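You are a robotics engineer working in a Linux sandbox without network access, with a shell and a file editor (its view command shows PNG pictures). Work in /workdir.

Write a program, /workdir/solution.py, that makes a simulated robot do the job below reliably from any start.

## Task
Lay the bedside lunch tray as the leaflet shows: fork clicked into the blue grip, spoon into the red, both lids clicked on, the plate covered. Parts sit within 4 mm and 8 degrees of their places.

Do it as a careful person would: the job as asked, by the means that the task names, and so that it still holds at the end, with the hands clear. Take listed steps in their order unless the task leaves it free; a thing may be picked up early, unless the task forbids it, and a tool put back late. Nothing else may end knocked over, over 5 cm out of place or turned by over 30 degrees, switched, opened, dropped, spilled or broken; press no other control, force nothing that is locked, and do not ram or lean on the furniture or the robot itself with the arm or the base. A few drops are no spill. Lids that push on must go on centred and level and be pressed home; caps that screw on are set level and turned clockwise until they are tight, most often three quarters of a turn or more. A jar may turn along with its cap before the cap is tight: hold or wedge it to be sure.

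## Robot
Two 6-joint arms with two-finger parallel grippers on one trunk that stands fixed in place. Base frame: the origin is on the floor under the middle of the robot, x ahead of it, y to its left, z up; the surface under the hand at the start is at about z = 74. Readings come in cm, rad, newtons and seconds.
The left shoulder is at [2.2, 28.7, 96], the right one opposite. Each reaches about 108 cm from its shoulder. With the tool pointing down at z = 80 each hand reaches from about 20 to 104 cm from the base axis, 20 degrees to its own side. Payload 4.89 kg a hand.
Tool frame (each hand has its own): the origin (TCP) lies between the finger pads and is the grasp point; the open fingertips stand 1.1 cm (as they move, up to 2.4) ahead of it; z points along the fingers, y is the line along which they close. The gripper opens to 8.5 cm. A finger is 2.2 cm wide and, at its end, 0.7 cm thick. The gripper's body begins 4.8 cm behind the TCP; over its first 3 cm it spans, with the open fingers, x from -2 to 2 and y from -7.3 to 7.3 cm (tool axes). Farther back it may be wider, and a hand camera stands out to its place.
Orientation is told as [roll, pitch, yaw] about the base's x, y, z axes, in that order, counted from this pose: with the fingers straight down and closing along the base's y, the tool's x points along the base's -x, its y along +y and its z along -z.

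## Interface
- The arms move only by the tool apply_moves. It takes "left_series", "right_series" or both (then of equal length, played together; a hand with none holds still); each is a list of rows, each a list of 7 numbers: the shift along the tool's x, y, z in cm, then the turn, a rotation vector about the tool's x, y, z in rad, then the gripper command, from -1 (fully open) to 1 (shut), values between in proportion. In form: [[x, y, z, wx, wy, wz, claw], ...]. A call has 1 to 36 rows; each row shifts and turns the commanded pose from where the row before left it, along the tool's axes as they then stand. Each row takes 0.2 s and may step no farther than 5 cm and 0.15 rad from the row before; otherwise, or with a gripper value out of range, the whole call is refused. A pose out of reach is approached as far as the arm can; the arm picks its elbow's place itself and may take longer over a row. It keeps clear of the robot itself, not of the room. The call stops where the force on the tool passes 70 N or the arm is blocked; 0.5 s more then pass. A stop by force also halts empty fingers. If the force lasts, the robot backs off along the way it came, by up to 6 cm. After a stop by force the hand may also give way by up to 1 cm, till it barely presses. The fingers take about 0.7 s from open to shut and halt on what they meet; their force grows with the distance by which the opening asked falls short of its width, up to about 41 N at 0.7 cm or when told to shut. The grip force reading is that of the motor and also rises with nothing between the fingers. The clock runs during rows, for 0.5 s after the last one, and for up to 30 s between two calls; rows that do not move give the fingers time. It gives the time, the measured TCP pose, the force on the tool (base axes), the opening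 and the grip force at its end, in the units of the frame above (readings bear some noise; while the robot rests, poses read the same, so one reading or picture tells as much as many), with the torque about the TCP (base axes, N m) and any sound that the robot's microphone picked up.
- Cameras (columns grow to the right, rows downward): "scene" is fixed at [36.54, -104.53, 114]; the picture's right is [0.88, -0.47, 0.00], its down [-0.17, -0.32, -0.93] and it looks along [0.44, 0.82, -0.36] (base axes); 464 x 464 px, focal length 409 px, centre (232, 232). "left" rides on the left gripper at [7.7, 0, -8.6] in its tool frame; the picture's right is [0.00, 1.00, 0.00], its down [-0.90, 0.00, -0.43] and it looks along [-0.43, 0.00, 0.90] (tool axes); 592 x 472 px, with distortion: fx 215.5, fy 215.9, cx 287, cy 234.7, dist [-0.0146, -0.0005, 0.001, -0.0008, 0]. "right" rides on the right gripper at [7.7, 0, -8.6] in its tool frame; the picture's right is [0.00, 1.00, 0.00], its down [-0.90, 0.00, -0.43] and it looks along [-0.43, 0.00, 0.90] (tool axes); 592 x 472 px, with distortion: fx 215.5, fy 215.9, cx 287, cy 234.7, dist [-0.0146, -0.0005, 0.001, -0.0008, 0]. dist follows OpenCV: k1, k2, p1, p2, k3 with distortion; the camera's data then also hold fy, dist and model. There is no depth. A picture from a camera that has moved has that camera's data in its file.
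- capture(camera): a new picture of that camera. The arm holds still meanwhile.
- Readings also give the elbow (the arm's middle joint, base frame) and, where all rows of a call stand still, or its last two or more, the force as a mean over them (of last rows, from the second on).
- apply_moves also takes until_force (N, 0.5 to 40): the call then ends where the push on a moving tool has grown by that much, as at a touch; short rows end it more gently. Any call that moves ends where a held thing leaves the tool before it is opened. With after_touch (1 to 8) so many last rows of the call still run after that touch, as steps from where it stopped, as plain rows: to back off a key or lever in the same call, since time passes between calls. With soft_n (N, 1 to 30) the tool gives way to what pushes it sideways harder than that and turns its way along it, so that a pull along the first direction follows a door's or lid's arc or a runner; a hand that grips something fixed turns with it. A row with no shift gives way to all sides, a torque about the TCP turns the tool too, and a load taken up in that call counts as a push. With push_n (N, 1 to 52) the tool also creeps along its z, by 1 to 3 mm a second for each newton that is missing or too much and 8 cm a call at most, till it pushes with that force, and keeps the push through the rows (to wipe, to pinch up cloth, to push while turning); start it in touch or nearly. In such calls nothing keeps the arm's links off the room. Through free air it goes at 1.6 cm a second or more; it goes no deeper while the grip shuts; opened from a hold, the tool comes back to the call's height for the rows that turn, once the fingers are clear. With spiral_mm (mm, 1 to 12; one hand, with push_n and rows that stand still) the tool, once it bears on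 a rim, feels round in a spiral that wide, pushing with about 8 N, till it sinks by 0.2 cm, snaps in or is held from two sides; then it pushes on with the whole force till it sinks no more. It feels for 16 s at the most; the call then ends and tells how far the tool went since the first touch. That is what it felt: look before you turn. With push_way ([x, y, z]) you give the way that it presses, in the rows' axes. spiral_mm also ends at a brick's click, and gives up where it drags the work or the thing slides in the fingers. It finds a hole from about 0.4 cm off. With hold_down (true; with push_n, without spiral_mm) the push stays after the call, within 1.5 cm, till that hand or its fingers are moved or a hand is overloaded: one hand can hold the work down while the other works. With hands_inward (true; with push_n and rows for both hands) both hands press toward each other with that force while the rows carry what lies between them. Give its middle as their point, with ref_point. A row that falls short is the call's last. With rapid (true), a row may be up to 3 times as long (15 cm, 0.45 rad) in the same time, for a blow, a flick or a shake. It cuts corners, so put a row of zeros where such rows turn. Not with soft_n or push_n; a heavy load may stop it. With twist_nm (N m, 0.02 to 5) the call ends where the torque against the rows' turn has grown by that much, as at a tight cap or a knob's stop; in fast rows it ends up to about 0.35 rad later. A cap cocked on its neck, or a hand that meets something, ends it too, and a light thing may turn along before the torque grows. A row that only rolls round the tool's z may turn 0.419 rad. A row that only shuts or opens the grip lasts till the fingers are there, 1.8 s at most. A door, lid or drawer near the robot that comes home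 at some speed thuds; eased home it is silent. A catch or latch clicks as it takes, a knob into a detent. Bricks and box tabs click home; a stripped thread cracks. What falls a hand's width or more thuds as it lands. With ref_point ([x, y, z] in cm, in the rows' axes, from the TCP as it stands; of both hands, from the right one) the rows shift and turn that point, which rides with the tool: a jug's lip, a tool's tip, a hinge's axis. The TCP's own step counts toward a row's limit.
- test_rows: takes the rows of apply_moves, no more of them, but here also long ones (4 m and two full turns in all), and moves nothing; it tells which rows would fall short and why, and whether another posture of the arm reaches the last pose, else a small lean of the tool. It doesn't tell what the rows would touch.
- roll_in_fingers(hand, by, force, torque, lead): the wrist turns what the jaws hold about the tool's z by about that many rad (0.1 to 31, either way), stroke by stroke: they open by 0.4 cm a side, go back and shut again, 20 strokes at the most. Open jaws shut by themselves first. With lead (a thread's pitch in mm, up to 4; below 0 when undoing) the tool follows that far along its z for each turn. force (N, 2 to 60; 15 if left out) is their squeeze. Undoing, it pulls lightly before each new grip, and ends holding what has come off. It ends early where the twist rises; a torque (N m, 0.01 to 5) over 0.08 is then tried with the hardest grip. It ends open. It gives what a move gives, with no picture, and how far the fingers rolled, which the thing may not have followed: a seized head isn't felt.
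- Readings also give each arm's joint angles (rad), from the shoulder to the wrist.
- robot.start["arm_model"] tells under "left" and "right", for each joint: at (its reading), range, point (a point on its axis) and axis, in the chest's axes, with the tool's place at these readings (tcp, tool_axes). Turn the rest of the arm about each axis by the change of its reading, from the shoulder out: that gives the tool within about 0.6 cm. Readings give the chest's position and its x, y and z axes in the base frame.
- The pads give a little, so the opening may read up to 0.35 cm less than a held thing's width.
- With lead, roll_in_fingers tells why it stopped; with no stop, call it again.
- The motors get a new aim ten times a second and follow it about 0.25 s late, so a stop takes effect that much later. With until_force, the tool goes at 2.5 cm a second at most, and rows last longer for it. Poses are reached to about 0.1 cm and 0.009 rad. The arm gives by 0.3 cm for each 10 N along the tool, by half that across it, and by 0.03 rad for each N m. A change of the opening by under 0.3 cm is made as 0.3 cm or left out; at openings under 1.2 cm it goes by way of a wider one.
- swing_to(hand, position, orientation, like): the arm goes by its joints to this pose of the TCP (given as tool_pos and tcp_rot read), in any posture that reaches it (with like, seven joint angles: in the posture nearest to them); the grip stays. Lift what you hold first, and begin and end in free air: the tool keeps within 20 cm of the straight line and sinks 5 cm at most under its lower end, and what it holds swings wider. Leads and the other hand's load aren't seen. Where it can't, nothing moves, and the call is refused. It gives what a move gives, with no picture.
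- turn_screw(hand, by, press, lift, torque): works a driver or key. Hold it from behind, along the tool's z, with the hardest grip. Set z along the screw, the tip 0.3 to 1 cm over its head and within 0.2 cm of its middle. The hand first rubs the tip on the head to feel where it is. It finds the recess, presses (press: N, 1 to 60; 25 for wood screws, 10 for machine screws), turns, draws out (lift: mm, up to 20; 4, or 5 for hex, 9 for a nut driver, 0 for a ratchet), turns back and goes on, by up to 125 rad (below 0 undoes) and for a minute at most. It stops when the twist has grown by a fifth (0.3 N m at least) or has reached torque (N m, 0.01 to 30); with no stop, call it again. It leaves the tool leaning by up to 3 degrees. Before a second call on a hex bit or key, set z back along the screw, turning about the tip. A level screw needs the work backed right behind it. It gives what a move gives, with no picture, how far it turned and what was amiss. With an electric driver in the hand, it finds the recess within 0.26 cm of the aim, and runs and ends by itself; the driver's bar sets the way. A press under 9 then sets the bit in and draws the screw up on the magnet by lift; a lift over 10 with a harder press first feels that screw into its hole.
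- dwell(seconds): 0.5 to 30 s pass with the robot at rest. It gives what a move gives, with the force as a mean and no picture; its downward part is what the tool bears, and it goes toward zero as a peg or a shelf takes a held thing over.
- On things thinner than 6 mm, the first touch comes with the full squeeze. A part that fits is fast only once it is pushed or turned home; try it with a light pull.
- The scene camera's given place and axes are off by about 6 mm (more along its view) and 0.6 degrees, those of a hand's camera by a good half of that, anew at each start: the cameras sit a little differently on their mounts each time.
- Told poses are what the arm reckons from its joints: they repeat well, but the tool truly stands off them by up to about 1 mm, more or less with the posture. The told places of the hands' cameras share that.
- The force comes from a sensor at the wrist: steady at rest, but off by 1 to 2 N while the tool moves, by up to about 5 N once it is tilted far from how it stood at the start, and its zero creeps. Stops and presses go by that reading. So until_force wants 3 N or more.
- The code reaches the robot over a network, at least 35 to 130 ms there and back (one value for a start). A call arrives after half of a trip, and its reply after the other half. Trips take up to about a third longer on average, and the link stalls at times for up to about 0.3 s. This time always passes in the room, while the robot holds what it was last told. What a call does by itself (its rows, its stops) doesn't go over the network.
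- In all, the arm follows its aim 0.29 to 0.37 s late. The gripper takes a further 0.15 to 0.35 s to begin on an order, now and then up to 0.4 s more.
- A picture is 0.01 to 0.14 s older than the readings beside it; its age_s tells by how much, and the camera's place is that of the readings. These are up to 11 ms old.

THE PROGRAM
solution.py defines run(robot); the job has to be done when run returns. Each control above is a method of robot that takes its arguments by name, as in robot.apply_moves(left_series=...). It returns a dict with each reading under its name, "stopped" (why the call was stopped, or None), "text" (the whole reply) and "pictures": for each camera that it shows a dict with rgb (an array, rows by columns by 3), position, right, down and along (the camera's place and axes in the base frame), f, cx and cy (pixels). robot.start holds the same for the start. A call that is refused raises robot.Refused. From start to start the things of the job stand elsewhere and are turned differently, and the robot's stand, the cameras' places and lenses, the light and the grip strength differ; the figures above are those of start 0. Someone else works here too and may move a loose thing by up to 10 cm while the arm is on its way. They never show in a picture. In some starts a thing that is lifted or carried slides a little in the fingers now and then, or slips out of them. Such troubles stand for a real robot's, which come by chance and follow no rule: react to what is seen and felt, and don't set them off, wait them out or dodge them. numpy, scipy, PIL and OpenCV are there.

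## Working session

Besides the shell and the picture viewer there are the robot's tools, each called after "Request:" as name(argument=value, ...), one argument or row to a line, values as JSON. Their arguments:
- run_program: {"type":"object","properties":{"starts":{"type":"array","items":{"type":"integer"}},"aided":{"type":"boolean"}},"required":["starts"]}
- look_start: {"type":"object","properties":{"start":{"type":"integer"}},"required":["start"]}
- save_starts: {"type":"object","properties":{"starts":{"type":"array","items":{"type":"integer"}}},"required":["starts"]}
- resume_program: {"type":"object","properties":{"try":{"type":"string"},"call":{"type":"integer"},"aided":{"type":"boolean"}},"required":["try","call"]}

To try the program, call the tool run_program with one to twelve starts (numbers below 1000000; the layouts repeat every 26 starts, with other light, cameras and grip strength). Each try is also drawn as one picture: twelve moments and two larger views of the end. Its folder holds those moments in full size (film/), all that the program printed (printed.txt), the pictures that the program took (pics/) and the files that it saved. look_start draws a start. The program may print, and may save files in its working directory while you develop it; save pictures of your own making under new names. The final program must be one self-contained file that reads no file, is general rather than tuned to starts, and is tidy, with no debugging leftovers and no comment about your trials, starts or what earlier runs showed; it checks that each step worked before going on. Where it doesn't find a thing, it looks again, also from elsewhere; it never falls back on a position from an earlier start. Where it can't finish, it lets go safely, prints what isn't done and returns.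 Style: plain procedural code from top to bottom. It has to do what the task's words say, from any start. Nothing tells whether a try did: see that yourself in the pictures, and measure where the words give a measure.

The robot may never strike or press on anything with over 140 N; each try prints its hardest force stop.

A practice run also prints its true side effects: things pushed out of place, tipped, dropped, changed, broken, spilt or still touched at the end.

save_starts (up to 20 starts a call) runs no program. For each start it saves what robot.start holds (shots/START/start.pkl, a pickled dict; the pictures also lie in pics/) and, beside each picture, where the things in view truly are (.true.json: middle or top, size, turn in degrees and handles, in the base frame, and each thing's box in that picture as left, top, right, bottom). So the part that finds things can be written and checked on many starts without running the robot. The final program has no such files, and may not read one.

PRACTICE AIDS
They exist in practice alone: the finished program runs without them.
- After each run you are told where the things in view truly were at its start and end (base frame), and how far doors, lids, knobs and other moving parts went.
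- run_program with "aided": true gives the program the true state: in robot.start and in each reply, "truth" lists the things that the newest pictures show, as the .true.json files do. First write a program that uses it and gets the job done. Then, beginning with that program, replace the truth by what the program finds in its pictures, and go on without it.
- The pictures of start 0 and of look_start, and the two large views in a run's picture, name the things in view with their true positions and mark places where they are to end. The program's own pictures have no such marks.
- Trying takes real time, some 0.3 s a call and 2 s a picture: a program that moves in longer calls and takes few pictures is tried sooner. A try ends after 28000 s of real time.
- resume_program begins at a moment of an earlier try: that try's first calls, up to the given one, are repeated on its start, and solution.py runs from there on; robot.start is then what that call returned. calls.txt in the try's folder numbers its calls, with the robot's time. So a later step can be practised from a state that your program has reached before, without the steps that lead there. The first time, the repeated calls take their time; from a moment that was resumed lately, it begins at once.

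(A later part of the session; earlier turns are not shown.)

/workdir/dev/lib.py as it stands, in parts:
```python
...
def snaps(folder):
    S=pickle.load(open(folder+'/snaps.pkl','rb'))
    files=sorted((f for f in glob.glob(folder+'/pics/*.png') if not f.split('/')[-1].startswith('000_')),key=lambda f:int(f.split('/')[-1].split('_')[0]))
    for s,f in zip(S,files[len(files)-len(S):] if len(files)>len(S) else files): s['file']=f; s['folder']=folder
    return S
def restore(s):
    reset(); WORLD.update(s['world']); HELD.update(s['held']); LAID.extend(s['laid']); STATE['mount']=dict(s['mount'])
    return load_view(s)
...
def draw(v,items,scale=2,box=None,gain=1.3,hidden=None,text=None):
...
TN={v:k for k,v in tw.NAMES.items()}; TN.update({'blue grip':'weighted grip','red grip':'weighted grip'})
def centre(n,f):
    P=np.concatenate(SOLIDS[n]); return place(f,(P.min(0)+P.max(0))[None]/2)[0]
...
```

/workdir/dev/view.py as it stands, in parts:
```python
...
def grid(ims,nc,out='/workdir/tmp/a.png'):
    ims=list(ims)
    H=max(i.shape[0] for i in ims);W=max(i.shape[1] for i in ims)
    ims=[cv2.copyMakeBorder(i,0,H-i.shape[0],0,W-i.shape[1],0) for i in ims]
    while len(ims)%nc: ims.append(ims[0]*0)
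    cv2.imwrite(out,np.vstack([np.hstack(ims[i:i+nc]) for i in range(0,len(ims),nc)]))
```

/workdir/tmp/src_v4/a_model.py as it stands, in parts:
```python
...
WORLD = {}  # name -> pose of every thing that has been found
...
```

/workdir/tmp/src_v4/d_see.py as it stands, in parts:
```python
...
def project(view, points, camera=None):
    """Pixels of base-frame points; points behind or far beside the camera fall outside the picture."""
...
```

```bash
cd /workdir; cat dev/build.sh dev/inj.py dev/wrap.py dev/lib.py dev/judge.py dev/t_pics.py; for k in 126 127; do echo == $k; grep -E "PRINT|INJECT" runs/024_start$k/log.txt | cut -c1-170; done
```

```text
#!/bin/bash
cd /workdir; cat src/a_model.py src/b_plan.py src/c_move.py src/d_see.py src/e_task.py $@ > solution.py; python -m pyflakes solution.py 2>/dev/null; python -c "import ast;ast.parse(open('solution.py').read())"; wc -l solution.py
_INJECT = dict.fromkeys(STEPS, 0.3); _INJECT.update(dict.fromkeys(("blue grip", "red grip", "fork", "spoon", "card", "beaker"), 0.5))


# ---- development logging
import pickle as _pk, time as _tm, traceback as _tb, inspect as _ins, warnings as _wn, random as _rd
_wn.simplefilter('ignore')
np.set_printoptions(suppress=True, precision=2, linewidth=200)
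_L = open('log.txt', 'w'); _S = []; _depth = [0]; _T = {}; _done = set(); _msgs = []
_INJECT = globals().get('_INJECT', {})
def _log(*a): _L.write(' '.join(map(str, ('%6.1f' % STATE.get('reading', {}).get('t', 0), '  ' * _depth[0]) + a)) + '\n'); _L.flush()
_print = print
def print(*a): _log('PRINT', *a); _msgs.append(a[0])
_TN = {'tray': 'bedside tray', 'plate': 'lipped plate', 'cover': 'plate cover', 'bowl': 'pea soup bowl', 'bowl lid': 'soup bowl lid', 'holder': 'two-handled holder', 'pot': 'peach dessert pot', 'cup': 'tablet cup', 'beaker': 'feeding beaker', 'card': 'diet card', 'spout lid': 'spout lid', 'fork': 'short fork', 'spoon': 'short spoon', 'blue grip': 'weighted grip', 'red grip': 'weighted grip'}
def _cmp(n):
    T = [t for t in (STATE['robot'].last or {}).get('truth') or [] if t['name'] == _TN.get(n)]
    if not T or n not in WORLD: return ''
    P = np.concatenate(SOLIDS[n]); c = place(WORLD[n], (P.min(0) + P.max(0))[None] / 2)[0]
    t = min(T, key=lambda t: norm(c - t['centre']))
    return 'ERR %s %s tilt %.0f/%s yaw %.0f/%s' % (n, c - t['centre'], angle(WORLD[n][:3, 1 if n in CUTLERY else 2], (0, 0, 1)), t['tilt'], heading(WORLD[n]), t['yaw'])
def _fmt(x):
    if isinstance(x, np.ndarray) and x.shape == (4, 4):
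        return '<%.2f %.2f %.2f|%.0f %.0f %.0f>' % (*x[:3, 3], *Rotation.from_matrix(x[:3, :3]).as_euler('ZYX', degrees=True))
    if isinstance(x, (tuple, list)): return '(' + ', '.join(_fmt(y) for y in x[:4]) + (' ..' if len(x) > 4 else '') + ')'
    if isinstance(x, dict): return 'v%s' % x.get('id')
    if isinstance(x, (float, np.floating)): return '%.2f' % x
    return 'f' if callable(x) else str(x)[:60]
def _wrap(n, head):
    f = globals()[n]
    def g(*a, **k):
        if head: _log('>', n, _fmt(a))
        _depth[0] += 1; t0 = _tm.process_time()
        try: r = f(*a, **k)
        except Exception as e:
            _depth[0] -= 1; _log('!', n, repr(e)); raise
        _depth[0] -= 1
        if n == 'fit' and _ins.currentframe().f_back.f_code.co_name == 'find' or n == 'gone' and not r: return r
        e = _cmp(a[0]) if n in ('recheck', 'search') else _cmp(HELD[a[0]][0]) if n == 'recheck_load' else _cmp('tray') if n in ('inspect', 'survey') else ''
        if not head or r is not None or e: _log('=', n, _fmt(a[:1]) if not head else '', '->', _fmt(r), e, '%.0fs' % (_tm.process_time() - t0) if _tm.process_time() - t0 > 5 else '')
        return r
    globals()[n] = g
class _Robot:
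    def __init__(s, r): s.r = r; s.start = r.start; s.n = 0; s.last = None; s.Refused = r.Refused
    def capture(s, camera):
        s.n += 1; r = s.r.capture(camera=camera); s.last = r
        return r
    def apply_moves(s, **k):
        s.n += 1; h = 'left' if 'left_series' in k else 'right'; rows = k[h + '_series']
        if h in HELD and len(rows) > 6 and HELD[h][0] not in _done and 'travel' in [f.function for f in _ins.stack(0)]:
            n = HELD[h][0]; _done.add(n)
            if _rd.random() < _INJECT.get(n, 0):
                i = _rd.randrange(0, len(rows) - 4); rows = [list(x) for x in rows[:i + 4]]; k[h + '_series'] = rows
                for x in rows[i:]: x[6] = max(-1, 1 - (GRASPS[n]['width'] + 2.0) / 4.25)
                _log('INJECT', n, i)
        r = s.r.apply_moves(**k); extra = ' '.join('%s=%s' % (a[:5], b) for a, b in k.items() if 'series' not in a and 'way' not in a)
        _log('.%d' % s.n, h[0], len(rows), extra, np.array(r[h + '_tool_pos']), 'F', np.array(r[h + '_wrist_force']), 'w', r[h + '_grip_width'], 'g', r[h + '_grip_force'], r.get('heard') or '', (r['stopped'] or '').split(': ', 1)[-1][:45], '' if r['stopped'] or 'short' not in r['text'] and 'meet' not in r['text'] else r['text'][:300].replace('\n', ' '))
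        return r
_photo = photograph
def photograph(hand):
    v = _photo(hand); R = STATE['robot']; v['id'] = R.n; fr = _ins.stack(0)
    tag = '/'.join('%s:%s' % (f.function, f.frame.f_locals.get('name', '')) for f in fr[1:] if f.function not in ('g', 'run') and f.frame.f_globals is globals())
    _S.append(dict(id=R.n, hand=hand, tag=tag, line=fr[1].lineno, pic={k: x for k, x in R.last['pictures'][hand].items() if k != 'rgb'}, truth=R.last.get('truth'),
                   reading={k: x for k, x in STATE['reading'].items() if k not in ('pictures', 'arm_model', 'truth', 'text')}, world=dict(WORLD), held=dict(HELD), laid=list(LAID), mount=dict(STATE['mount']),
                   claw=dict(STATE['claw']), origin=STATE.get('origin')))
    _log('photo', R.n, hand, tag.split('/')[0])
    return v
for _n in ('lay', 'take', 'put', 'thread', 'hold_tray', 'press_lid', 'search', 'survey', 'push_till_click', 'put_back', 'inspect', 'set_aside'):
    if _n in globals(): _wrap(_n, True)
for _n in ('plan', 'fit', 'find', 'recheck', 'recheck_load', 'gone', 'right_way_round', 'misplaced'): _wrap(_n, False)
_run = run
def run(robot):
    try: _run(_Robot(robot))
    except Exception as e:
        _log(_tb.format_exc()); _print('CRASH', repr(e))
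    finally:
        _pk.dump(_S, open('snaps.pkl', 'wb')); _print(len(_msgs) - 1, 'problems;', *_msgs[-1:], 'cpu %.0f' % _tm.process_time())
import sys,time,glob,pickle,os; os.environ['OMP_NUM_THREADS']='1'; sys.path[:0]=['/workdir','/workdir/dev']
import tw
exec(compile(''.join(open(f'/workdir/src/{n}.py').read() for n in('a_model','b_plan','c_move','d_see','e_task')),'SRC','exec'))
np.set_printoptions(suppress=True,linewidth=200,precision=3)
class Rep:
    def capture(s,camera): return dict(pictures={camera:s.p})
def reset():
    STATE.clear(); WORLD.clear(); HELD.clear(); LAID.clear()
    STATE.update(robot=Rep(),tried=[],claw={},shoulder={h:np.array([6,42.*s,96]) for h,s in SIDE.items()},mount={h:np.eye(4) for h in SIDE})
def view_of(snap):
    p,t,l,h=snap[:4]; STATE['robot'].p=p; STATE['reading']=l; v=photograph(h); v['rgb']=p['rgb']; v['truth']=t; return v
def snaps(folder):
    S=pickle.load(open(folder+'/snaps.pkl','rb'))
    files=sorted((f for f in glob.glob(folder+'/pics/*.png') if not f.split('/')[-1].startswith('000_')),key=lambda f:int(f.split('/')[-1].split('_')[0]))
    for s,f in zip(S,files[len(files)-len(S):] if len(files)>len(S) else files): s['file']=f; s['folder']=folder
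    return S
def restore(s):
    reset(); WORLD.update(s['world']); HELD.update(s['held']); LAID.extend(s['laid']); STATE['mount']=dict(s['mount'])
    return load_view(s)
def load_view(s):
    p=dict(s['pic']); p['rgb']=cv2.imread(s['file'])[:,:,::-1].copy()
    v=view_of((p,s['truth'],s['reading'],s['hand'])); v['id']=s['id']; return v
def draw(v,items,scale=2,box=None,gain=1.3,hidden=None,text=None):
    im=np.clip(cv2.resize(v['rgb'][:,:,::-1],None,fx=scale,fy=scale,interpolation=cv2.INTER_CUBIC)*gain,0,255).astype(np.uint8); allp=[]
    if hidden is not None: im[cv2.resize(hidden,None,fx=scale,fy=scale,interpolation=0)>900,0]=160
    for n,f in items:
        P=sample(outline(n,f,v)+(RIDGES if n=='tray' else []),spacing_for(n,60))[0]; uv=project(v,place(f,P)); allp.append(uv)
        for x,y in ((uv+.5)*scale-.5).round().astype(int):
            if 0<=x<im.shape[1] and 0<=y<im.shape[0]: cv2.circle(im,(int(x),int(y)),1,(0,255,0),-1)
    if box:
        c=np.clip(np.median(allp[0],0)*scale,box//2,[im.shape[1]-box//2,im.shape[0]-box//2]).astype(int); im=im[c[1]-box//2:c[1]+box//2,c[0]-box//2:c[0]+box//2].copy()
    if text: cv2.putText(im,text,(4,14),0,.45,(0,255,255))
    return im
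from view import grid
def wrap(a,p=360): return (a+p/2)%p-p/2
TN={v:k for k,v in tw.NAMES.items()}; TN.update({'blue grip':'weighted grip','red grip':'weighted grip'})
def centre(n,f):
    P=np.concatenate(SOLIDS[n]); return place(f,(P.min(0)+P.max(0))[None]/2)[0]
def drawm(v,n,f,scale=3,box=520,text=''):
    hid=screen(v,n); im=draw(v,[],scale); P,found,w,across=match(n,v,hid,f,sample(outline(n,f,v),spacing_for(n,50)),.05,False); U=project(v,place(f,P)); off=((U-found)*across).sum(1)
    for p,o,ww in zip(U,off,w): cv2.circle(im,tuple(((p+.5)*scale-.5).round().astype(int)),2,(0,255,0) if ww*np.exp(-.5*o*o)>.45 else (0,0,255),-1)
    c=np.clip(project(v,centre(n,f)[None])[0]*scale,box//2,[im.shape[1]-box//2,im.shape[0]-box//2]).astype(int); im=im[c[1]-box//2:c[1]+box//2,c[0]-box//2:c[0]+box//2].copy()
    cv2.putText(im,text,(4,14),0,.5,(0,255,255)); return im
from lib import *
# end state from the last truth of each thing
Z={'plate':76.3,'bowl':77.05,'holder':77.2,'pot':76.9,'cup':76.2,'card':77.2,'cover':79.85,'beaker':79.7,'bowl lid':80.2,'spout lid':85.0,'fork':76.7,'spoon':76.5}
UV={'plate':RINGS['plate'],'cover':RINGS['plate'],'bowl':RINGS['bowl'],'bowl lid':RINGS['bowl'],'holder':RINGS['holder'],'beaker':RINGS['holder'],'spout lid':RINGS['holder'],'pot':RINGS['pot'],'cup':RINGS['cup'],'card':(-14.5,10),'fork':(1.8,-1.15),'spoon':(6.6,-1.45)}
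def judge(T):
    tr=T['bedside tray']; F=pose(*tr['centre'][:2],74,tr['yaw']); out=[]
    for k,t in T.items():
        n=tw.NAMES.get(k)
        if n not in UV: continue
        u=place(inv(F),np.array([t['centre']]))[0]; e=u[:2]-UV[n][:2]; dz=t['centre'][2]-Z[n]; dy=wrap(t['yaw']-tr['yaw']+180*(n in CUTLERY),GRASPS[n]['period']) if GRASPS[n]['period']>10 else 0
        tl=t['tilt']-90*(n in CUTLERY)
        out.append('%s%s(%.2f %.2f %.1f%s%s)'%('!!' if norm(e)>.35 or abs(dz)>.15 or abs(dy)>5 or abs(tl)>4 else '',n,*e,dz,' y%d'%dy if dy else '',' t%d'%tl if tl else ''))
    return ' '.join(out)
for d in sorted(sum((glob.glob('../runs/'+a) for a in sys.argv[1:]),[])):
    T={}
    for s in snaps(d):
        for t in s['truth'] or []: T[t['name']]=t
    print(d[8:],judge(T))
from lib import *
ims=[]
for a in sys.argv[1:]:
    d,i,*n=a.split(':'); s={s['id']:s for s in snaps('../runs/'+d)}[int(i)]; v=restore(s)
    ims.append(draw(v,[(k,WORLD[k]) for k in n if k in WORLD],1,gain=1.1,text=a)[:400])
grid(ims,2)
== 126
 133.1      INJECT blue grip 4
 135.8  PRINT 136 s: the blue grip fell from the fingers
 270.7      INJECT red grip 21
 276.8  PRINT 277 s: the red grip fell from the fingers
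 503.8  PRINT 504 s: the fork does not go into its grip
 505.5  PRINT 506 s: the fork fell from the fingers
 641.1  PRINT 641 s: the fork fell from the fingers
 832.0  PRINT 832 s: the fork does not go into its grip
1027.7  PRINT 1028 s: the fork does not go into its grip
1229.6  PRINT 1230 s: the fork does not go into its grip
1430.7  PRINT 1431 s: the fork does not go into its grip
1626.9  PRINT 1627 s: the fork does not go into its grip
1752.3  PRINT 1752 s: the spoon does not go into its grip
1753.9  PRINT 1754 s: the spoon fell from the fingers
1941.5  PRINT 1942 s: the spoon does not go into its grip
2144.0  PRINT 2144 s: the spoon does not go into its grip
2348.5  PRINT 2348 s: the spoon does not go into its grip
2556.4  PRINT 2556 s: the spoon does not go into its grip
2763.5  PRINT 2764 s: the spoon does not go into its grip
2974.0  PRINT 2974 s: the spoon does not go into its grip
3084.9  PRINT 3085 s: the pot is not quite in its place
3583.4  PRINT 3583 s: the cover fell from the fingers
3850.9  PRINT 3851 s: the pot is not quite in its place
4012.2  PRINT 4012 s: the pot is not quite in its place
4174.1  PRINT 4174 s: the pot is not quite in its place
4337.6  PRINT 4338 s: the pot is not quite in its place
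4496.6  PRINT 4497 s: the pot is not quite in its place
4564.4      INJECT bowl lid 6
4567.5  PRINT 4568 s: the bowl lid fell from the fingers
4911.3  PRINT not done: fork, spoon, pot
== 127
 221.3      INJECT fork 12
 225.6  PRINT 226 s: the fork fell from the fingers
 321.4  PRINT 321 s: no hand can take the fork
 398.6  PRINT 399 s: no hand can take the fork
 475.4  PRINT 475 s: no hand can take the fork
 551.5  PRINT 552 s: no hand can take the fork
 627.5  PRINT 628 s: no hand can take the fork
 703.5  PRINT 704 s: no hand can take the fork
 779.1  PRINT 779 s: no hand can take the fork
 798.8      INJECT spoon 9
 802.4  PRINT 802 s: the spoon fell from the fingers
 896.6  PRINT 897 s: no hand can take the spoon
 986.5  PRINT 986 s: no hand can take the spoon
1080.0  PRINT 1080 s: no hand can take the spoon
1155.9  PRINT 1156 s: no hand can take the spoon
1249.6  PRINT 1250 s: no hand can take the spoon
1342.6  PRINT 1343 s: no hand can take the spoon
1418.0  PRINT 1418 s: no hand can take the spoon
1481.0      INJECT cup 13
1485.5  PRINT 1486 s: the cup fell from the fingers
1593.2  PRINT 1593 s: the cup is not found
1743.5  PRINT 1744 s: the cup could not be grasped
1824.7  PRINT 1825 s: the cup could not be grasped
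1911.9  PRINT 1912 s: the cup could not be grasped
1972.2  PRINT 1972 s: no hand can take the cup
2058.7  PRINT 2059 s: the cup could not be grasped
2118.1  PRINT 2118 s: no hand can take the cup
2182.0      INJECT plate 2
2184.4  PRINT 2184 s: the plate fell from the fingers
2516.7      INJECT beaker 2
2518.9  PRINT 2519 s: the beaker fell from the fingers
2688.2      INJECT spout lid 6
2691.3  PRINT 2691 s: the spout lid fell from the fingers
2862.0  PRINT not done: fork, spoon, cup
```

```bash
cd /workdir; for k in 125 128 129 130 131 132; do echo == $k; grep -E "PRINT|INJECT" runs/024_start$k/log.txt | cut -c1-150; done; cd dev; python judge.py '024_*'
```

```text
== 125
 270.1      INJECT fork 19
 275.9  PRINT 276 s: the fork fell from the fingers
 807.5      INJECT bowl 7
 810.8  PRINT 811 s: the bowl fell from the fingers
1039.7      INJECT beaker 4
1042.4  PRINT 1042 s: the beaker fell from the fingers
1266.2  PRINT the tray is laid
== 128
 176.7      INJECT red grip 10
 180.6  PRINT 181 s: the red grip fell from the fingers
 422.8      INJECT spoon 15
 427.6  PRINT 428 s: the spoon fell from the fingers
 510.2  PRINT 510 s: no room to hold the tray
 691.1      INJECT pot 0
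 693.0  PRINT 693 s: the pot fell from the fingers
 756.5  PRINT 756 s: the pot is not where it was
 847.4  PRINT 847 s: the pot fell from the fingers
 940.8      INJECT cup 19
 946.3  PRINT 946 s: the cup fell from the fingers
1158.6  PRINT 1159 s: the plate fell from the fingers
1289.2      INJECT cover 7
1292.4  PRINT 1292 s: the cover fell from the fingers
1432.6  PRINT 1433 s: the bowl fell from the fingers
1797.9  PRINT the tray is laid
== 129
 136.5      INJECT blue grip 8
 140.1  PRINT 140 s: the blue grip fell from the fingers
 284.3      INJECT red grip 22
 290.8  PRINT 291 s: the red grip fell from the fingers
 435.7      INJECT fork 5
 438.6  PRINT 439 s: the fork fell from the fingers
 610.6  PRINT 611 s: the spoon fell from the fingers
 787.6  PRINT 788 s: the spoon does not go into its grip
 984.9  PRINT 985 s: the spoon does not go into its grip
1179.2  PRINT 1179 s: the spoon does not go into its grip
1375.7  PRINT 1376 s: the spoon does not go into its grip
1575.7  PRINT 1576 s: the spoon does not go into its grip
1769.8  PRINT 1770 s: the spoon does not go into its grip
1959.4  PRINT 1959 s: the spoon does not go into its grip
2043.8      INJECT cup 10
2047.6  PRINT 2048 s: the cup fell from the fingers
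2170.8      INJECT card 0
2172.7  PRINT 2173 s: the card fell from the fingers
2321.3  PRINT 2321 s: the card is not quite in its place
2425.3  PRINT 2425 s: the card could not be grasped
2521.7  PRINT 2522 s: the card fell from the fingers
2735.9      INJECT bowl 3
2738.4  PRINT 2738 s: the bowl fell from the fingers
3106.8  PRINT not done: spoon
== 130
 136.2      INJECT blue grip 13
 140.8  PRINT 141 s: the blue grip fell from the fingers
 300.0      INJECT red grip 4
 302.6  PRINT 303 s: the red grip fell from the fingers
 377.7  PRINT 378 s: no hand can take the red grip
 470.3  PRINT 470 s: no hand can take the red grip
 561.5  PRINT 562 s: no hand can take the red grip
 652.0  PRINT 652 s: no hand can take the red grip
 743.4  PRINT 743 s: no hand can take the red grip
 835.9  PRINT 836 s: no hand can take the red grip
 925.1  PRINT 925 s: no hand can take the red grip
1190.3  PRINT 1190 s: the card does not go into its place
1449.3  PRINT 1449 s: the left hand was stopped
1565.7  PRINT 1566 s: the left hand was stopped
1679.1  PRINT 1679 s: the left hand was stopped
1816.4  PRINT 1816 s: the left hand was stopped
2001.1  PRINT 2001 s: the cover does not go into its place
2174.9  PRINT 2175 s: the cover does not go into its place
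2318.6  PRINT 2319 s: the left hand was stopped
2431.8  PRINT 2432 s: the left hand was stopped
2469.9      INJECT bowl 6
2472.9  PRINT 2473 s: the bowl fell from the fingers
2777.1      INJECT spout lid 4
2779.7  PRINT 2780 s: the spout lid fell from the fingers
2931.8  PRINT not done: red grip, spoon, cover
== 131
 181.3      INJECT red grip 11
 185.4  PRINT 185 s: the red grip fell from the fingers
 472.9      INJECT pot 4
 475.6  PRINT 476 s: the pot fell from the fingers
 650.2      INJECT card 5
 653.0  PRINT 653 s: the card fell from the fingers
 902.8      INJECT bowl lid 14
 907.5  PRINT 908 s: the bowl lid fell from the fingers
1180.3      INJECT spout lid 22
1186.6  PRINT 1187 s: the spout lid fell from the fingers
1278.4  PRINT 1278 s: the spout lid is not found
1341.6  PRINT 1342 s: the spout lid is not found
1404.6  PRINT 1405 s: the spout lid is not found
1467.6  PRINT 1468 s: the spout lid is not found
1530.9  PRINT 1531 s: the spout lid is not found
1593.1  PRINT 1593 s: the spout lid is not found
1655.9  PRINT 1656 s: the spout lid is not found
1689.2  PRINT not done: spout lid
== 132
 527.3      INJECT plate 15
 532.2  PRINT 532 s: the plate fell from the fingers
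 684.3      INJECT cover 11
 688.4  PRINT 688 s: the cover fell from the fingers
 988.2      INJECT beaker 15
 993.1  PRINT 993 s: the beaker fell from the fingers
1446.5  PRINT the tray is laid
024_start125 plate(0.00 0.10 0.0 y1) bowl(0.00 0.00 0.0) holder(0.00 0.10 0.0) pot(0.10 0.10 0.0) cup(-0.10 -0.00 0.0) cover(0.00 0.00 0.1) beaker(0.00 -0.00 0.0) card(0.10 0.00 0.0) fork(0.10 -0.05 0.0) spoon(0.00 -0.05 0.0) bowl lid(0.00 0.00 0.0) spout lid(0.00 -0.00 0.0 y1)
024_start126 plate(-0.00 0.00 0.0) bowl(-0.10 -0.10 0.0) holder(0.00 -0.00 0.0) !!pot(-0.60 0.30 0.5 t17) cup(0.10 -0.00 0.0) cover(-0.00 0.00 0.1) beaker(0.00 -0.00 0.0) card(0.10 0.00 0.0) !!fork(-0.80 6.55 -1.1 y-35 t1) !!spoon(0.00 5.35 -1.5 t-1) bowl lid(-0.10 -0.10 0.0) spout lid(0.00 -0.00 0.0 y1)
024_start127 plate(0.00 0.12 0.0) bowl(0.07 -0.04 0.0) holder(-0.02 0.05 0.0 y2) pot(-0.01 0.04 0.0) !!cup(21.33 18.71 -0.4 t84) cover(0.00 0.12 0.1) beaker(-0.02 0.15 0.0) card(0.06 0.03 0.0) !!fork(25.81 3.23 -2.4 y-49) !!spoon(19.84 2.51 -1.8 y106) bowl lid(0.07 -0.04 0.0) spout lid(-0.02 0.15 0.0 y3)
024_start128 plate(0.13 -0.02 0.0) bowl(0.07 0.14 0.0) holder(-0.06 0.08 0.0) pot(0.17 -0.02 0.0) cup(-0.03 0.01 0.0) cover(0.23 0.08 0.1) beaker(-0.16 0.19 0.0) card(-0.03 0.06 0.0) fork(0.08 0.02 0.1) !!spoon(-0.02 0.04 0.2 y-180) bowl lid(0.07 0.14 0.0) spout lid(-0.16 0.19 0.0 y2)
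024_start129 plate(0.10 0.00 0.0 y1) bowl(0.00 -0.00 0.0) holder(0.00 0.10 0.0) pot(0.00 0.10 0.0) cup(0.00 0.10 0.0) cover(-0.00 -0.10 0.1) beaker(0.00 0.20 0.0) card(0.10 0.00 0.0) fork(0.00 -0.05 0.0) !!spoon(34.30 -6.85 -1.0 y-82) bowl lid(0.00 -0.00 0.0) spout lid(0.00 0.20 0.0 y2)
024_start130 plate(-0.14 0.21 0.0 y-1) bowl(-0.06 -0.05 0.0) holder(0.07 0.02 0.0 y-1) pot(0.03 0.12 0.0) cup(0.03 0.09 0.0) !!cover(-32.64 23.25 -3.0) beaker(0.06 0.12 0.0) card(0.02 0.15 0.0) fork(0.02 -0.02 0.1) !!spoon(36.33 -5.90 -1.0 y-77) bowl lid(-0.06 -0.05 0.0) spout lid(0.06 0.12 0.0 y2)
024_start131 plate(-0.03 0.12 0.0 y1) bowl(-0.16 0.15 0.0) holder(-0.03 0.02 0.0) pot(0.03 0.12 0.0) cup(-0.07 0.09 0.0) cover(-0.03 0.02 0.1) beaker(-0.13 0.02 0.0) card(-0.08 0.05 0.0) fork(0.02 -0.02 0.0) spoon(-0.07 -0.04 0.0) bowl lid(-0.16 0.15 0.0) !!spout lid(6.51 -8.07 -8.3 y94 t123)
024_start132 plate(0.03 0.08 0.0) bowl(-0.04 0.04 0.0) holder(0.04 -0.12 0.0) pot(0.07 0.08 0.0) cup(0.17 0.01 0.0) cover(0.13 -0.02 0.1) beaker(0.04 -0.12 0.0) !!card(-0.03 0.06 0.5 t9) fork(0.08 -0.08 0.0) spoon(0.07 -0.07 0.0) bowl lid(-0.04 0.04 0.0) spout lid(0.04 -0.12 0.0 y-1)
```

```bash
cd /workdir; awk '{t=$1+0; if(t>=130&&t<=510)print}' runs/024_start126/log.txt | grep -vE "^ *[0-9.]+ +\.[0-9]+ " | cut -c1-190 | head -110
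```

```text
 131.6    = take  -> (left, <57.89 3.67 76.60|-0 90 0>)  
 133.1      photo 51 left recheck_load:
 133.1      = fit (blue grip) -> (<75.35 32.35 76.55|0 0 0>, 0.78)  
 133.1      = fit (blue grip) -> (<75.35 32.35 76.55|0 0 0>, 0.78)  
 133.1      = fit (blue grip) -> (<75.44 32.34 76.51|0 -0 0>, 0.77)  
 133.1    = recheck_load (left) -> v51 ERR blue grip [0.09 0.14 0.05] tilt 0/0 yaw 0/37.0 
 133.1    > put (left, <57.89 3.67 76.60|-0 90 0>, 1.50)
 133.1      INJECT blue grip 4
 135.8    ! put RuntimeError('the blue grip fell from the fingers')
 135.8  ! lay RuntimeError('the blue grip fell from the fingers')
 135.8  PRINT 136 s: the blue grip fell from the fingers
 135.8  > lay (blue grip, 1)
 135.8    > search (blue grip)
 139.7      photo 55 left look_at:
 143.0      photo 57 left look_at:
 148.5      photo 59 left look_at:
 156.0      photo 61 left look_at:
 156.0      = find (blue grip) -> (<78.61 24.19 76.16|-0 -10 90>, 0.89)  
 156.0      = find (blue grip) -> (<79.06 23.43 75.18|-11 -15 33>, 0.20)  
 165.9      photo 63 left look_at:
 169.4      photo 65 left look_at:
 174.8      photo 67 left look_at:
 182.3      photo 69 left look_at:
 182.3      = find (blue grip) -> (<78.61 24.19 76.13|-0 -31 90>, 0.90)  
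 182.3      = right_way_round (blue grip) -> <78.53 14.19 76.17|-0 -31 -90>  
 182.3    = search  -> None ERR blue grip [-0.03  0.09  0.05] tilt 90/90 yaw -0/180.0 7s
 182.3    > inspect ()
 189.0      photo 71 left look_at:
 192.2      photo 73 left look_at:
 197.7      photo 75 left look_at:
 205.2      photo 77 left look_at:
 205.2      = fit (tray) -> (<70.62 5.43 74.00|-90 0 0>, 0.76)  
 205.2    = inspect  -> None ERR tray [ 0.02  0.03 -0.05] tilt 0/0 yaw -90/-90.0 
 210.8    = misplaced (blue grip) -> 48.15  
 210.8    = plan (blue grip) -> (left, <0.38 -1.71 5.20|100 90 0>, 0.22, <57.86 3.69 76.60|-90 -10 -90>)  
 210.8    > take (blue grip, f)
 210.8      = plan (blue grip) -> (left, <0.38 -1.71 5.20|100 90 0>, 0.22, <57.86 3.69 76.60|-90 -10 -90>)  
 216.0      photo 80 left look_at:
 216.0        = fit (tray) -> (<70.62 5.43 74.00|-90 0 0>, 0.79)  
 216.0        = fit (spout lid) -> (<68.39 -20.04 74.00|1 0 0>, 0.70)  
 216.0        = fit (plate) -> (<62.03 38.87 74.00|-96 0 0>, 0.65)  
 216.0        = fit (cup) -> (<91.03 7.16 74.00|0 0 0>, 0.67)  
 222.0      photo 83 left take:blue grip
 222.0        = fit (blue grip) -> (<78.53 14.21 76.17|-0 -31 -90>, 0.83)  
 222.0        = find (blue grip) -> (<78.53 14.21 76.17|-0 -31 -90>, 0.83)  
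 222.0      = recheck (blue grip) -> 0.02 ERR blue grip [-0.04  0.11  0.05] tilt 90/90 yaw -0/180.0 
 223.6      photo 85 left take:blue grip
 223.6        = fit (blue grip) -> (<78.55 14.21 76.17|-0 -31 -90>, 0.83)  
 223.6        = find (blue grip) -> (<78.55 14.21 76.17|-0 -31 -90>, 0.83)  
 223.6      = recheck (blue grip) -> 0.02 ERR blue grip [-0.02  0.11  0.05] tilt 90/90 yaw -0/180.0 
 223.6        = fit (card) -> (<92.05 22.56 74.80|-84 0 0>, 0.64)  
 223.6        = fit (cup) -> (<91.00 7.17 74.00|0 0 0>, 0.72)  
 229.3    = take  -> (left, <57.86 3.69 76.60|-90 -10 -90>)  
 230.8      photo 89 left recheck_load:
 230.8      = fit (blue grip) -> (<78.53 14.20 78.66|-0 -31 -90>, 0.84)  
 230.8      = fit (blue grip) -> (<78.57 14.21 78.55|-0 -31 -90>, 0.85)  
 230.8      = fit (blue grip) -> (<78.58 14.21 78.53|-0 -31 -90>, 0.85)  
 230.8    = recheck_load (left) -> v89 ERR blue grip [-0.03  0.1   0.04] tilt 90/90 yaw -0/180.0 
 230.8    > put (left, <57.86 3.69 76.60|-90 -10 -90>, 1.50)
 235.3        photo 91 left recheck_load:
 235.3        = fit (blue grip) -> (<57.68 3.82 79.74|-90 -10 -91>, 0.84)  
 235.3        = fit (blue grip) -> (<57.69 3.82 79.60|-90 -10 -90>, 0.85)  
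 235.3        = fit (blue grip) -> (<57.69 3.81 79.58|-91 -10 -90>, 0.85)  
 235.3      = recheck_load (left) -> v91 ERR blue grip [-0.02  0.08 -0.02] tilt 91/90 yaw -90/90.0 
 235.3        = fit (tray) -> (<70.61 5.45 74.00|-90 0 0>, 0.72)  
 245.3    photo 98 left carry:blue grip
 245.3      = fit (blue grip) -> (<57.88 3.76 76.60|-90 -10 -90>, 0.85)  
 245.3      = find (blue grip) -> (<57.88 3.76 76.60|-90 -10 -90>, 0.85)  
 245.3    = recheck (blue grip) -> 0.08 ERR blue grip [-0.02  0.05  0.  ] tilt 90/90 yaw -90/90.0 
 245.3    = misplaced (blue grip) -> 0.19  
 245.3  > lay (red grip, 0)
 249.5    = misplaced (red grip) -> 121.89  
 249.5    = plan (red grip) -> (left, <-1.34 0.00 5.97|180 60 180>, 0.00, <57.84 -1.11 76.60|-0 90 0>)  
 249.5    > take (red grip, f)
 249.5      = plan (red grip) -> (left, <-1.34 0.00 5.97|180 60 180>, 0.00, <57.84 -1.11 76.60|-0 90 0>)  
 254.0      photo 101 left look_at:
 254.0        = fit (tray) -> (<70.64 5.42 74.00|-90 0 0>, 0.74)  
 254.0        = fit (blue grip) -> (<57.87 3.83 76.60|-90 -10 -90>, 0.85)  
 254.0        = fit (plate) -> (<62.07 38.92 74.00|-95 0 0>, 0.68)  
 257.3      photo 103 left take:red grip
 257.3        = fit (red grip) -> (<70.65 53.18 74.00|0 0 0>, 0.84)  
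 257.3        = find (red grip) -> (<70.65 53.18 74.00|0 0 0>, 0.84)  
 257.3      = recheck (red grip) -> 0.14 ERR red grip [0.05 0.08 0.  ] tilt 0/0 yaw 0/116.0 
 261.0      photo 107 left take:red grip
 261.0        = fit (red grip) -> (<70.66 53.17 74.00|0 0 0>, 0.84)  
 261.0        = find (red grip) -> (<70.66 53.17 74.00|0 0 0>, 0.84)  
 261.0      = recheck (red grip) -> 0.01 ERR red grip [0.06 0.07 0.  ] tilt 0/0 yaw 0/116.0 
 261.0        = fit (cover) -> (<90.25 39.93 74.00|0 0 0>, 0.31)  
 269.2    = take  -> (left, <57.84 -1.11 76.60|-0 90 0>)  
 270.7      photo 114 left recheck_load:
 270.7      = fit (red grip) -> (<70.69 53.22 76.45|-0 -1 0>, 0.64)  
 270.7      = fit (red grip) -> (<70.69 53.22 76.41|-0 1 0>, 0.62)  
 270.7      = fit (red grip) -> (<70.68 53.22 76.42|-0 1 0>, 0.62)  
 270.7    = recheck_load (left) -> v114 ERR red grip [ 0.04  0.11 -0.05] tilt 1/0 yaw -0/117.0 
 270.7    > put (left, <57.84 -1.11 76.60|-0 90 0>, 1.50)
 270.7      INJECT red grip 21
 276.8    ! put RuntimeError('the red grip fell from the fingers')
 276.8  ! lay RuntimeError('the red grip fell from the fingers')
 276.8  PRINT 277 s: the red grip fell from the fingers
 276.8  > lay (red grip, 1)
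 276.8    > search (red grip)
 280.3      photo 118 left look_at:
 283.6      photo 120 left look_at:
 289.0      photo 122 left look_at:
 296.6      photo 124 left look_at:
 296.6      = find (red grip) -> (<60.77 9.21 76.86|149 -7 94>, 0.88)  
 296.6      = find (red grip) -> (<60.76 9.46 76.24|-20 28 -39>, 0.25)  
 306.7      photo 126 left look_at:
 310.2      photo 128 left look_at:
 315.6      photo 130 left look_at:
```

```bash
cd /workdir; awk '{t=$1+0; if(t>=315&&t<=510)print}' runs/024_start126/log.txt | grep -vE "= (fit|find)" | cut -c1-170 | head -130 | tail -105
```

```text
 356.0      photo 146 left take:red grip
 356.0      = recheck (red grip) -> 0.03 ERR red grip [-0.05  0.15  0.02] tilt 94/86 yaw 149/-37.0 
 356.0      .147 l 2  [63.77 13.8  84.08] F [-0.2 -0.1  0.6] w 3.87 g 0.0   
 357.6      .148 l 2  [63.7  13.86 83.96] F [ 0.3 -0.5  0.3] w 3.87 g 0.1   
 358.7      .149 l 2  [63.85 13.9  84.05] F [-0.5 -0.1  0.1] w 3.87 g 0.1   
 359.8      photo 150 left take:red grip
 359.8      = recheck (red grip) -> 0.02 ERR red grip [-0.04  0.14  0.02] tilt 94/86 yaw 150/-37.0 
 359.8      .151 l 11 until=4 [63.36 13.78 78.  ] F [-0.5 -0.2  1. ] w 3.87 g 0.1   
 363.5      .152 l 2  [63.52 13.77 78.  ] F [ 0.  -0.2  1.1] w 3.87 g 0.1   
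 364.6      .153 l 2  [63.55 13.78 78.15] F [-0.8 -0.9  0.7] w 3.87 g 0.0   
 365.8      .154 l 2  [63.52 13.79 78.  ] F [ 0.1 -1.1  0.6] w 3.87 g 0.0   
 366.9      .155 l 2  [63.52 13.8  78.01] F [ 0.  -0.6  1. ] w 2.75 g 35.7   
 368.4    = take  -> (left, <57.84 -1.10 76.60|90 -10 90>)  
 368.4    .156 l 4  [63.49 13.8  80.51] F [-0.1 -0.7 -1.2] w 2.75 g 36.0   
 369.9      photo 157 left recheck_load:
 369.9    = recheck_load (left) -> v157 ERR red grip [-0.07  0.07  0.04] tilt 95/86 yaw 149/-37.0 
 369.9    > put (left, <57.84 -1.10 76.60|90 -10 90>, 1.50)
 369.9      .158 l 12  [63.21 -1.49 81.08] F [ 0.3 -0.2 -0.3] w 2.75 g 35.9   
 373.4        photo 159 left recheck_load:
 373.4      = recheck_load (left) -> v159 ERR red grip [-0.04  0.13  0.1 ] tilt 90/90 yaw 90/-90.0 
 373.4      .160 l 2  [63.11 -1.42 80.06] F [-0.1 -0.6 -0.7] w 2.75 g 35.7   
 374.8      .161 l 2  [63.21 -1.49 80.13] F [ 0.  -0.6  0. ] w 2.75 g 35.7   
 375.9      .162 l 2  [63.13 -1.41 80.04] F [0.2 0.1 0.1] w 2.75 g 36.0   
 377.0      .163 l 14 until=3 [63.16 -1.42 78.22] F [ 0.9 -0.6  0.6] w 2.75 g 35.7  the force on the tool changed by as much as w 
 380.1      .164 l 2  [63.16 -1.42 78.23] F [ 0.5 -0.6  0.9] w 3.6 g 0.0   
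 381.6      .165 l 5  [63.14 -1.76 81.97] F [-0.4 -0.7 -0.1] w 3.6 g 0.1   
 383.3      .166 l 2  [63.14 -1.76 81.98] F [-0.3 -0.8  0.2] w 3.87 g 0.1   
 384.4      .167 l 3  [63.12 -2.04 85.65] F [0.4 0.  0.3] w 3.87 g 0.0   
 385.8    photo 168 left carry:red grip
 385.8    = recheck (red grip) -> 0.02 ERR red grip [-0.07  0.08  0.  ] tilt 90/90 yaw 90/-90.0 
 385.8    = misplaced (red grip) -> 0.02  
 385.8  > lay (fork, 0)
 385.8    .169 l 16  [ 46.28  50.06 103.11] F [-0.1 -0.6  0.3] w 3.87 g 0.0   
 390.1    = plan (fork) -> (right, <-0.00 -0.00 1.95|-90 0 180>, 0.00, <69.51 3.75 76.48|-90 0 0>)  
 390.1    > take (fork, f)
 390.1      = plan (fork) -> (right, <-0.00 -0.00 1.95|-90 0 180>, 0.00, <69.51 3.75 76.48|-90 0 0>)  
 390.1      .170 r 11  [ 69.27 -17.79 103.05] F [-0.3 -0.2  0.5] w 8.51 g 0.0   
 393.6      photo 171 right look_at:
 393.6      .172 r 2  [ 69.27 -17.78 103.04] F [-0.4 -0.9  0.5] w 3.01 g 0.1   
 395.9      .173 r 15  [ 63.94 -39.46  84.85] F [-0.7  0.   1. ] w 3.01 g 0.0   
 399.7      photo 174 right take:fork
 399.7      = recheck (fork) -> 0.09 ERR fork [ 0.02 -0.01 -0.15] tilt 90/90 yaw -179/1.0 
 399.7      .175 r 2  [ 63.88 -39.38  83.41] F [ 0.  -0.1  0.5] w 3.01 g 0.1   
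 401.2      .176 r 2  [ 63.96 -39.47  83.33] F [-0.4  0.   0.4] w 3.01 g 0.1   
 402.3      .177 r 2  [ 63.89 -39.36  83.32] F [ 0.1 -0.1  0.9] w 3.01 g 0.0   
 403.4      photo 178 right take:fork
 403.4      = recheck (fork) -> 0.01 ERR fork [ 0.01 -0.01 -0.15] tilt 90/90 yaw -179/1.0 
 403.4      .179 r 10 until=4 [ 63.92 -39.35  77.38] F [-0.1 -0.2  0.9] w 3.01 g 0.1   
 407.0      .180 r 2  [ 63.83 -39.42  77.28] F [0.1 0.2 0.4] w 3.01 g 0.0   
 408.1      .181 r 2  [ 63.98 -39.41  77.37] F [-0.5  0.   0.3] w 3.01 g 0.2   
 409.2      .182 r 2  [ 63.9  -39.46  77.39] F [-0.2  0.   0.1] w 3.01 g 0.0   
 410.4      .183 r 2  [ 63.91 -39.45  77.39] F [-0.1 -0.3  0.1] w 0.99 g 35.8   
 412.1    = take  -> (right, <69.51 3.75 76.48|-90 0 0>)  
 412.1    .184 r 4  [ 63.86 -39.4   79.84] F [-0.3 -0.2  0.1] w 0.99 g 35.7   
 413.6      photo 185 right recheck_load:
 413.6    = recheck_load (right) -> v185 ERR fork [ 0.01 -0.01 -0.1 ] tilt 90/90 yaw -179/1.0 
 413.6    > thread (right, fork)
 413.6      .186 r 27  [75.86  3.72 79.29] F [ 0.   0.1 -0.2] w 0.99 g 35.9   
 420.1      > hold_tray (left, ([[69.72  3.33 75.21]
 420.1        .187 l 2  [ 46.29  50.07 103.11] F [-0.9 -0.4  0.4] w 0.0 g 28.7   
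 422.0        .188 l 15  [75.58 19.4  85.12] F [ 0.3 -0.3  0.2] w 0.0 g 28.7   
 425.8        .189 l 5  [75.76 18.16 77.92] F [-0.9 -0.4  0.4] w 0.0 g 28.4   
 427.5        .190 l 7 until=4 [75.74 18.22 77.38] F [-0.2 -0.6  0.9] w 0.0 g 29.1  the force on the tool changed by as much as w 
 429.2        .191 l 5 push_=30 hold_=True [75.74 18.23 77.36] F [-9.4 -0.4 30.3] w 0.0 g 26.2   
 430.9        photo 192 right recheck_load:
 430.9      = recheck_load (right) -> v192 ERR fork [ 0.08  0.06 -0.15] tilt 90/89 yaw -90/90.0 
 430.9      = recheck (blue grip) -> 0.12 ERR blue grip [0.11 0.   0.  ] tilt 90/90 yaw -90/90.0 
 430.9      .193 r 2  [75.2   3.57 78.45] F [-0.2 -0.5 -0.1] w 0.99 g 36.4   
 433.3      .194 r 2  [75.14  3.63 78.35] F [-0.3 -0.3  0.1] w 0.99 g 36.0   
 434.4      .195 r 2  [75.12  3.54 78.49] F [ 0.3 -0.1 -0.4] w 0.99 g 35.4   
 435.5      .196 r 17 until=4 [74.1   3.59 78.55] F [ 0.9 -0.6  0.4] w 0.99 g 35.6  the force on the tool changed by as much as w 
 437.3      .197 r 5  [75.71  3.53 78.45] F [-0.3 -0.1 -0.3] w 0.99 g 35.8   
 439.0        photo 198 right recheck_load:
 439.0      = recheck_load (right) -> v198 ERR fork [ 0.09  0.01 -0.09] tilt 90/90 yaw -90/90.0 
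 439.0      = recheck (blue grip) -> 0.39 ERR blue grip [ 0.12 -0.01  0.  ] tilt 90/90 yaw -90/90.0 
 439.0      .199 r 2  [74.69  3.57 78.46] F [-0.4  0.1 -0.3] w 0.99 g 35.8   
 440.5      .200 r 2  [74.8   3.58 78.5 ] F [-0.1 -0.3  0. ] w 0.99 g 36.0   
 441.6      .201 r 2  [74.71  3.56 78.48] F [ 0.2  0.  -0.4] w 0.99 g 35.6   
 442.7      .202 r 17 until=4 [74.09  3.56 78.46] F [ 0.8 -0.3 -0.4] w 0.99 g 35.8  the force on the tool changed by as much as w 
 444.2      .203 r 4  [75.28  3.55 78.42] F [-0.3 -0.3 -0.7] w 0.99 g 35.5   
 445.7        photo 204 right recheck_load:
 445.7      = recheck_load (right) -> v204 ERR fork [ 0.09  0.02 -0.12] tilt 90/90 yaw -90/90.0 
 445.7      = recheck (blue grip) -> 0.03 ERR blue grip [ 0.1 -0.   0. ] tilt 90/90 yaw -90/90.0 
 445.7      .205 r 2  [74.72  3.59 78.7 ] F [-0.1 -0.3 -0.7] w 0.99 g 36.1   
 447.2      .206 r 18 until=4 [74.1   3.59 78.68] F [ 0.4 -0.1 -0.6] w 0.99 g 36.0  the force on the tool changed by as much as w 
 448.7      .207 r 4  [75.25  3.55 78.67] F [-0.1 -0.3 -0.3] w 0.99 g 35.4   
 450.2        photo 208 right recheck_load:
 450.2      = recheck_load (right) -> v208 ERR fork [ 0.07  0.03 -0.17] tilt 90/90 yaw -90/90.0 
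 450.2      = recheck (blue grip) -> 0.01 ERR blue grip [ 0.1 -0.   0. ] tilt 90/90 yaw -90/90.0 
 450.2      .209 r 2  [74.67  3.64 78.32] F [ 0.3  0.  -0.1] w 0.99 g 36.0   
 451.7      .210 r 2  [74.69  3.62 78.22] F [ 0.3 -0.2 -0.4] w 0.99 g 35.7   
 452.8      .211 r 2  [74.69  3.6  78.24] F [-0.2  0.  -0.2] w 0.99 g 35.3   
 453.9      .212 r 18 until=4 [74.1   3.65 78.29] F [ 1.1 -0.4 -0.3] w 0.99 g 35.3  the force on the tool changed by as much as w 
 455.4      .213 r 4  [75.23  3.55 78.24] F [-0.2 -0.5 -0.4] w 0.99 g 35.9   
 457.0        photo 214 right recheck_load:
 457.0      = recheck_load (right) -> v214 ERR fork [ 0.14  0.01 -0.1 ] tilt 90/90 yaw -90/90.0 
 457.0      = recheck (blue grip) -> 0.01 ERR blue grip [ 0.11 -0.    0.  ] tilt 90/90 yaw -90/90.0 
 457.0      .215 r 2  [74.68  3.39 78.51] F [ 0.1  0.4 -0.2] w 0.99 g 35.5   
 458.4      .216 r 17 until=4 [74.08  3.4  78.51] F [ 0.2 -0.2 -0.6] w 0.99 g 35.7  the force on the tool changed by as much as w 
 460.0      .217 r 4  [75.25  3.34 78.4 ] F [-0.1 -0.2  0.1] w 0.99 g 35.7   
 461.5        photo 218 right recheck_load:
 461.5      = recheck_load (right) -> v218 ERR fork [ 0.07  0.02 -0.14] tilt 90/90 yaw -90/90.0 
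 461.5      = recheck (blue grip) -> 0.04 ERR blue grip [ 0.09 -0.03  0.  ] tilt 90/90 yaw -90/90.0 
 461.5      .219 r 2  [74.72  3.79 78.5 ] F [ 0.2  0.1 -0.4] w 0.99 g 35.5   
 462.9      .220 r 2  [74.64  3.62 78.47] F [-0.4  0.  -0.7] w 0.99 g 35.8   
```

```bash
cd /workdir/dev; cat > t_zoom.py <<'E'
from lib import *
ims=[]
for a in sys.argv[1:]:
    d,i,n,*o=a.split(':'); s={s['id']:s for s in snaps('../runs/'+d)}[int(i)]; v=restore(s)
    f=WORLD[n] if n in WORLD else None
    T=[t for t in s['truth'] or [] if t['name']==TN[n]]
    c=centre(n,f) if f is not None and 't' not in o else np.array(T[0]['centre'])
    sc=3; box=480
    im=draw(v,[(n,f)] if f is not None and 'd' in o else [],sc,gain=1.15)
    p=np.clip(project(v,c[None])[0]*sc,box//2,[im.shape[1]-box//2,im.shape[0]-box//2]).astype(int); im=im[p[1]-box//2:p[1]+box//2,p[0]-box//2:p[0]+box//2].copy()
    cv2.putText(im,a,(4,14),0,.5,(0,255,255)); ims.append(im)
grid(ims,3 if len(ims)!=4 else 2)
E
python t_zoom.py "024_start126:63:blue grip" "024_start126:65:blue grip" "024_start126:67:blue grip" "024_start126:69:blue grip" "024_start126:192:blue grip" "024_start126:83:blue grip"
```

```text
(no output)
```

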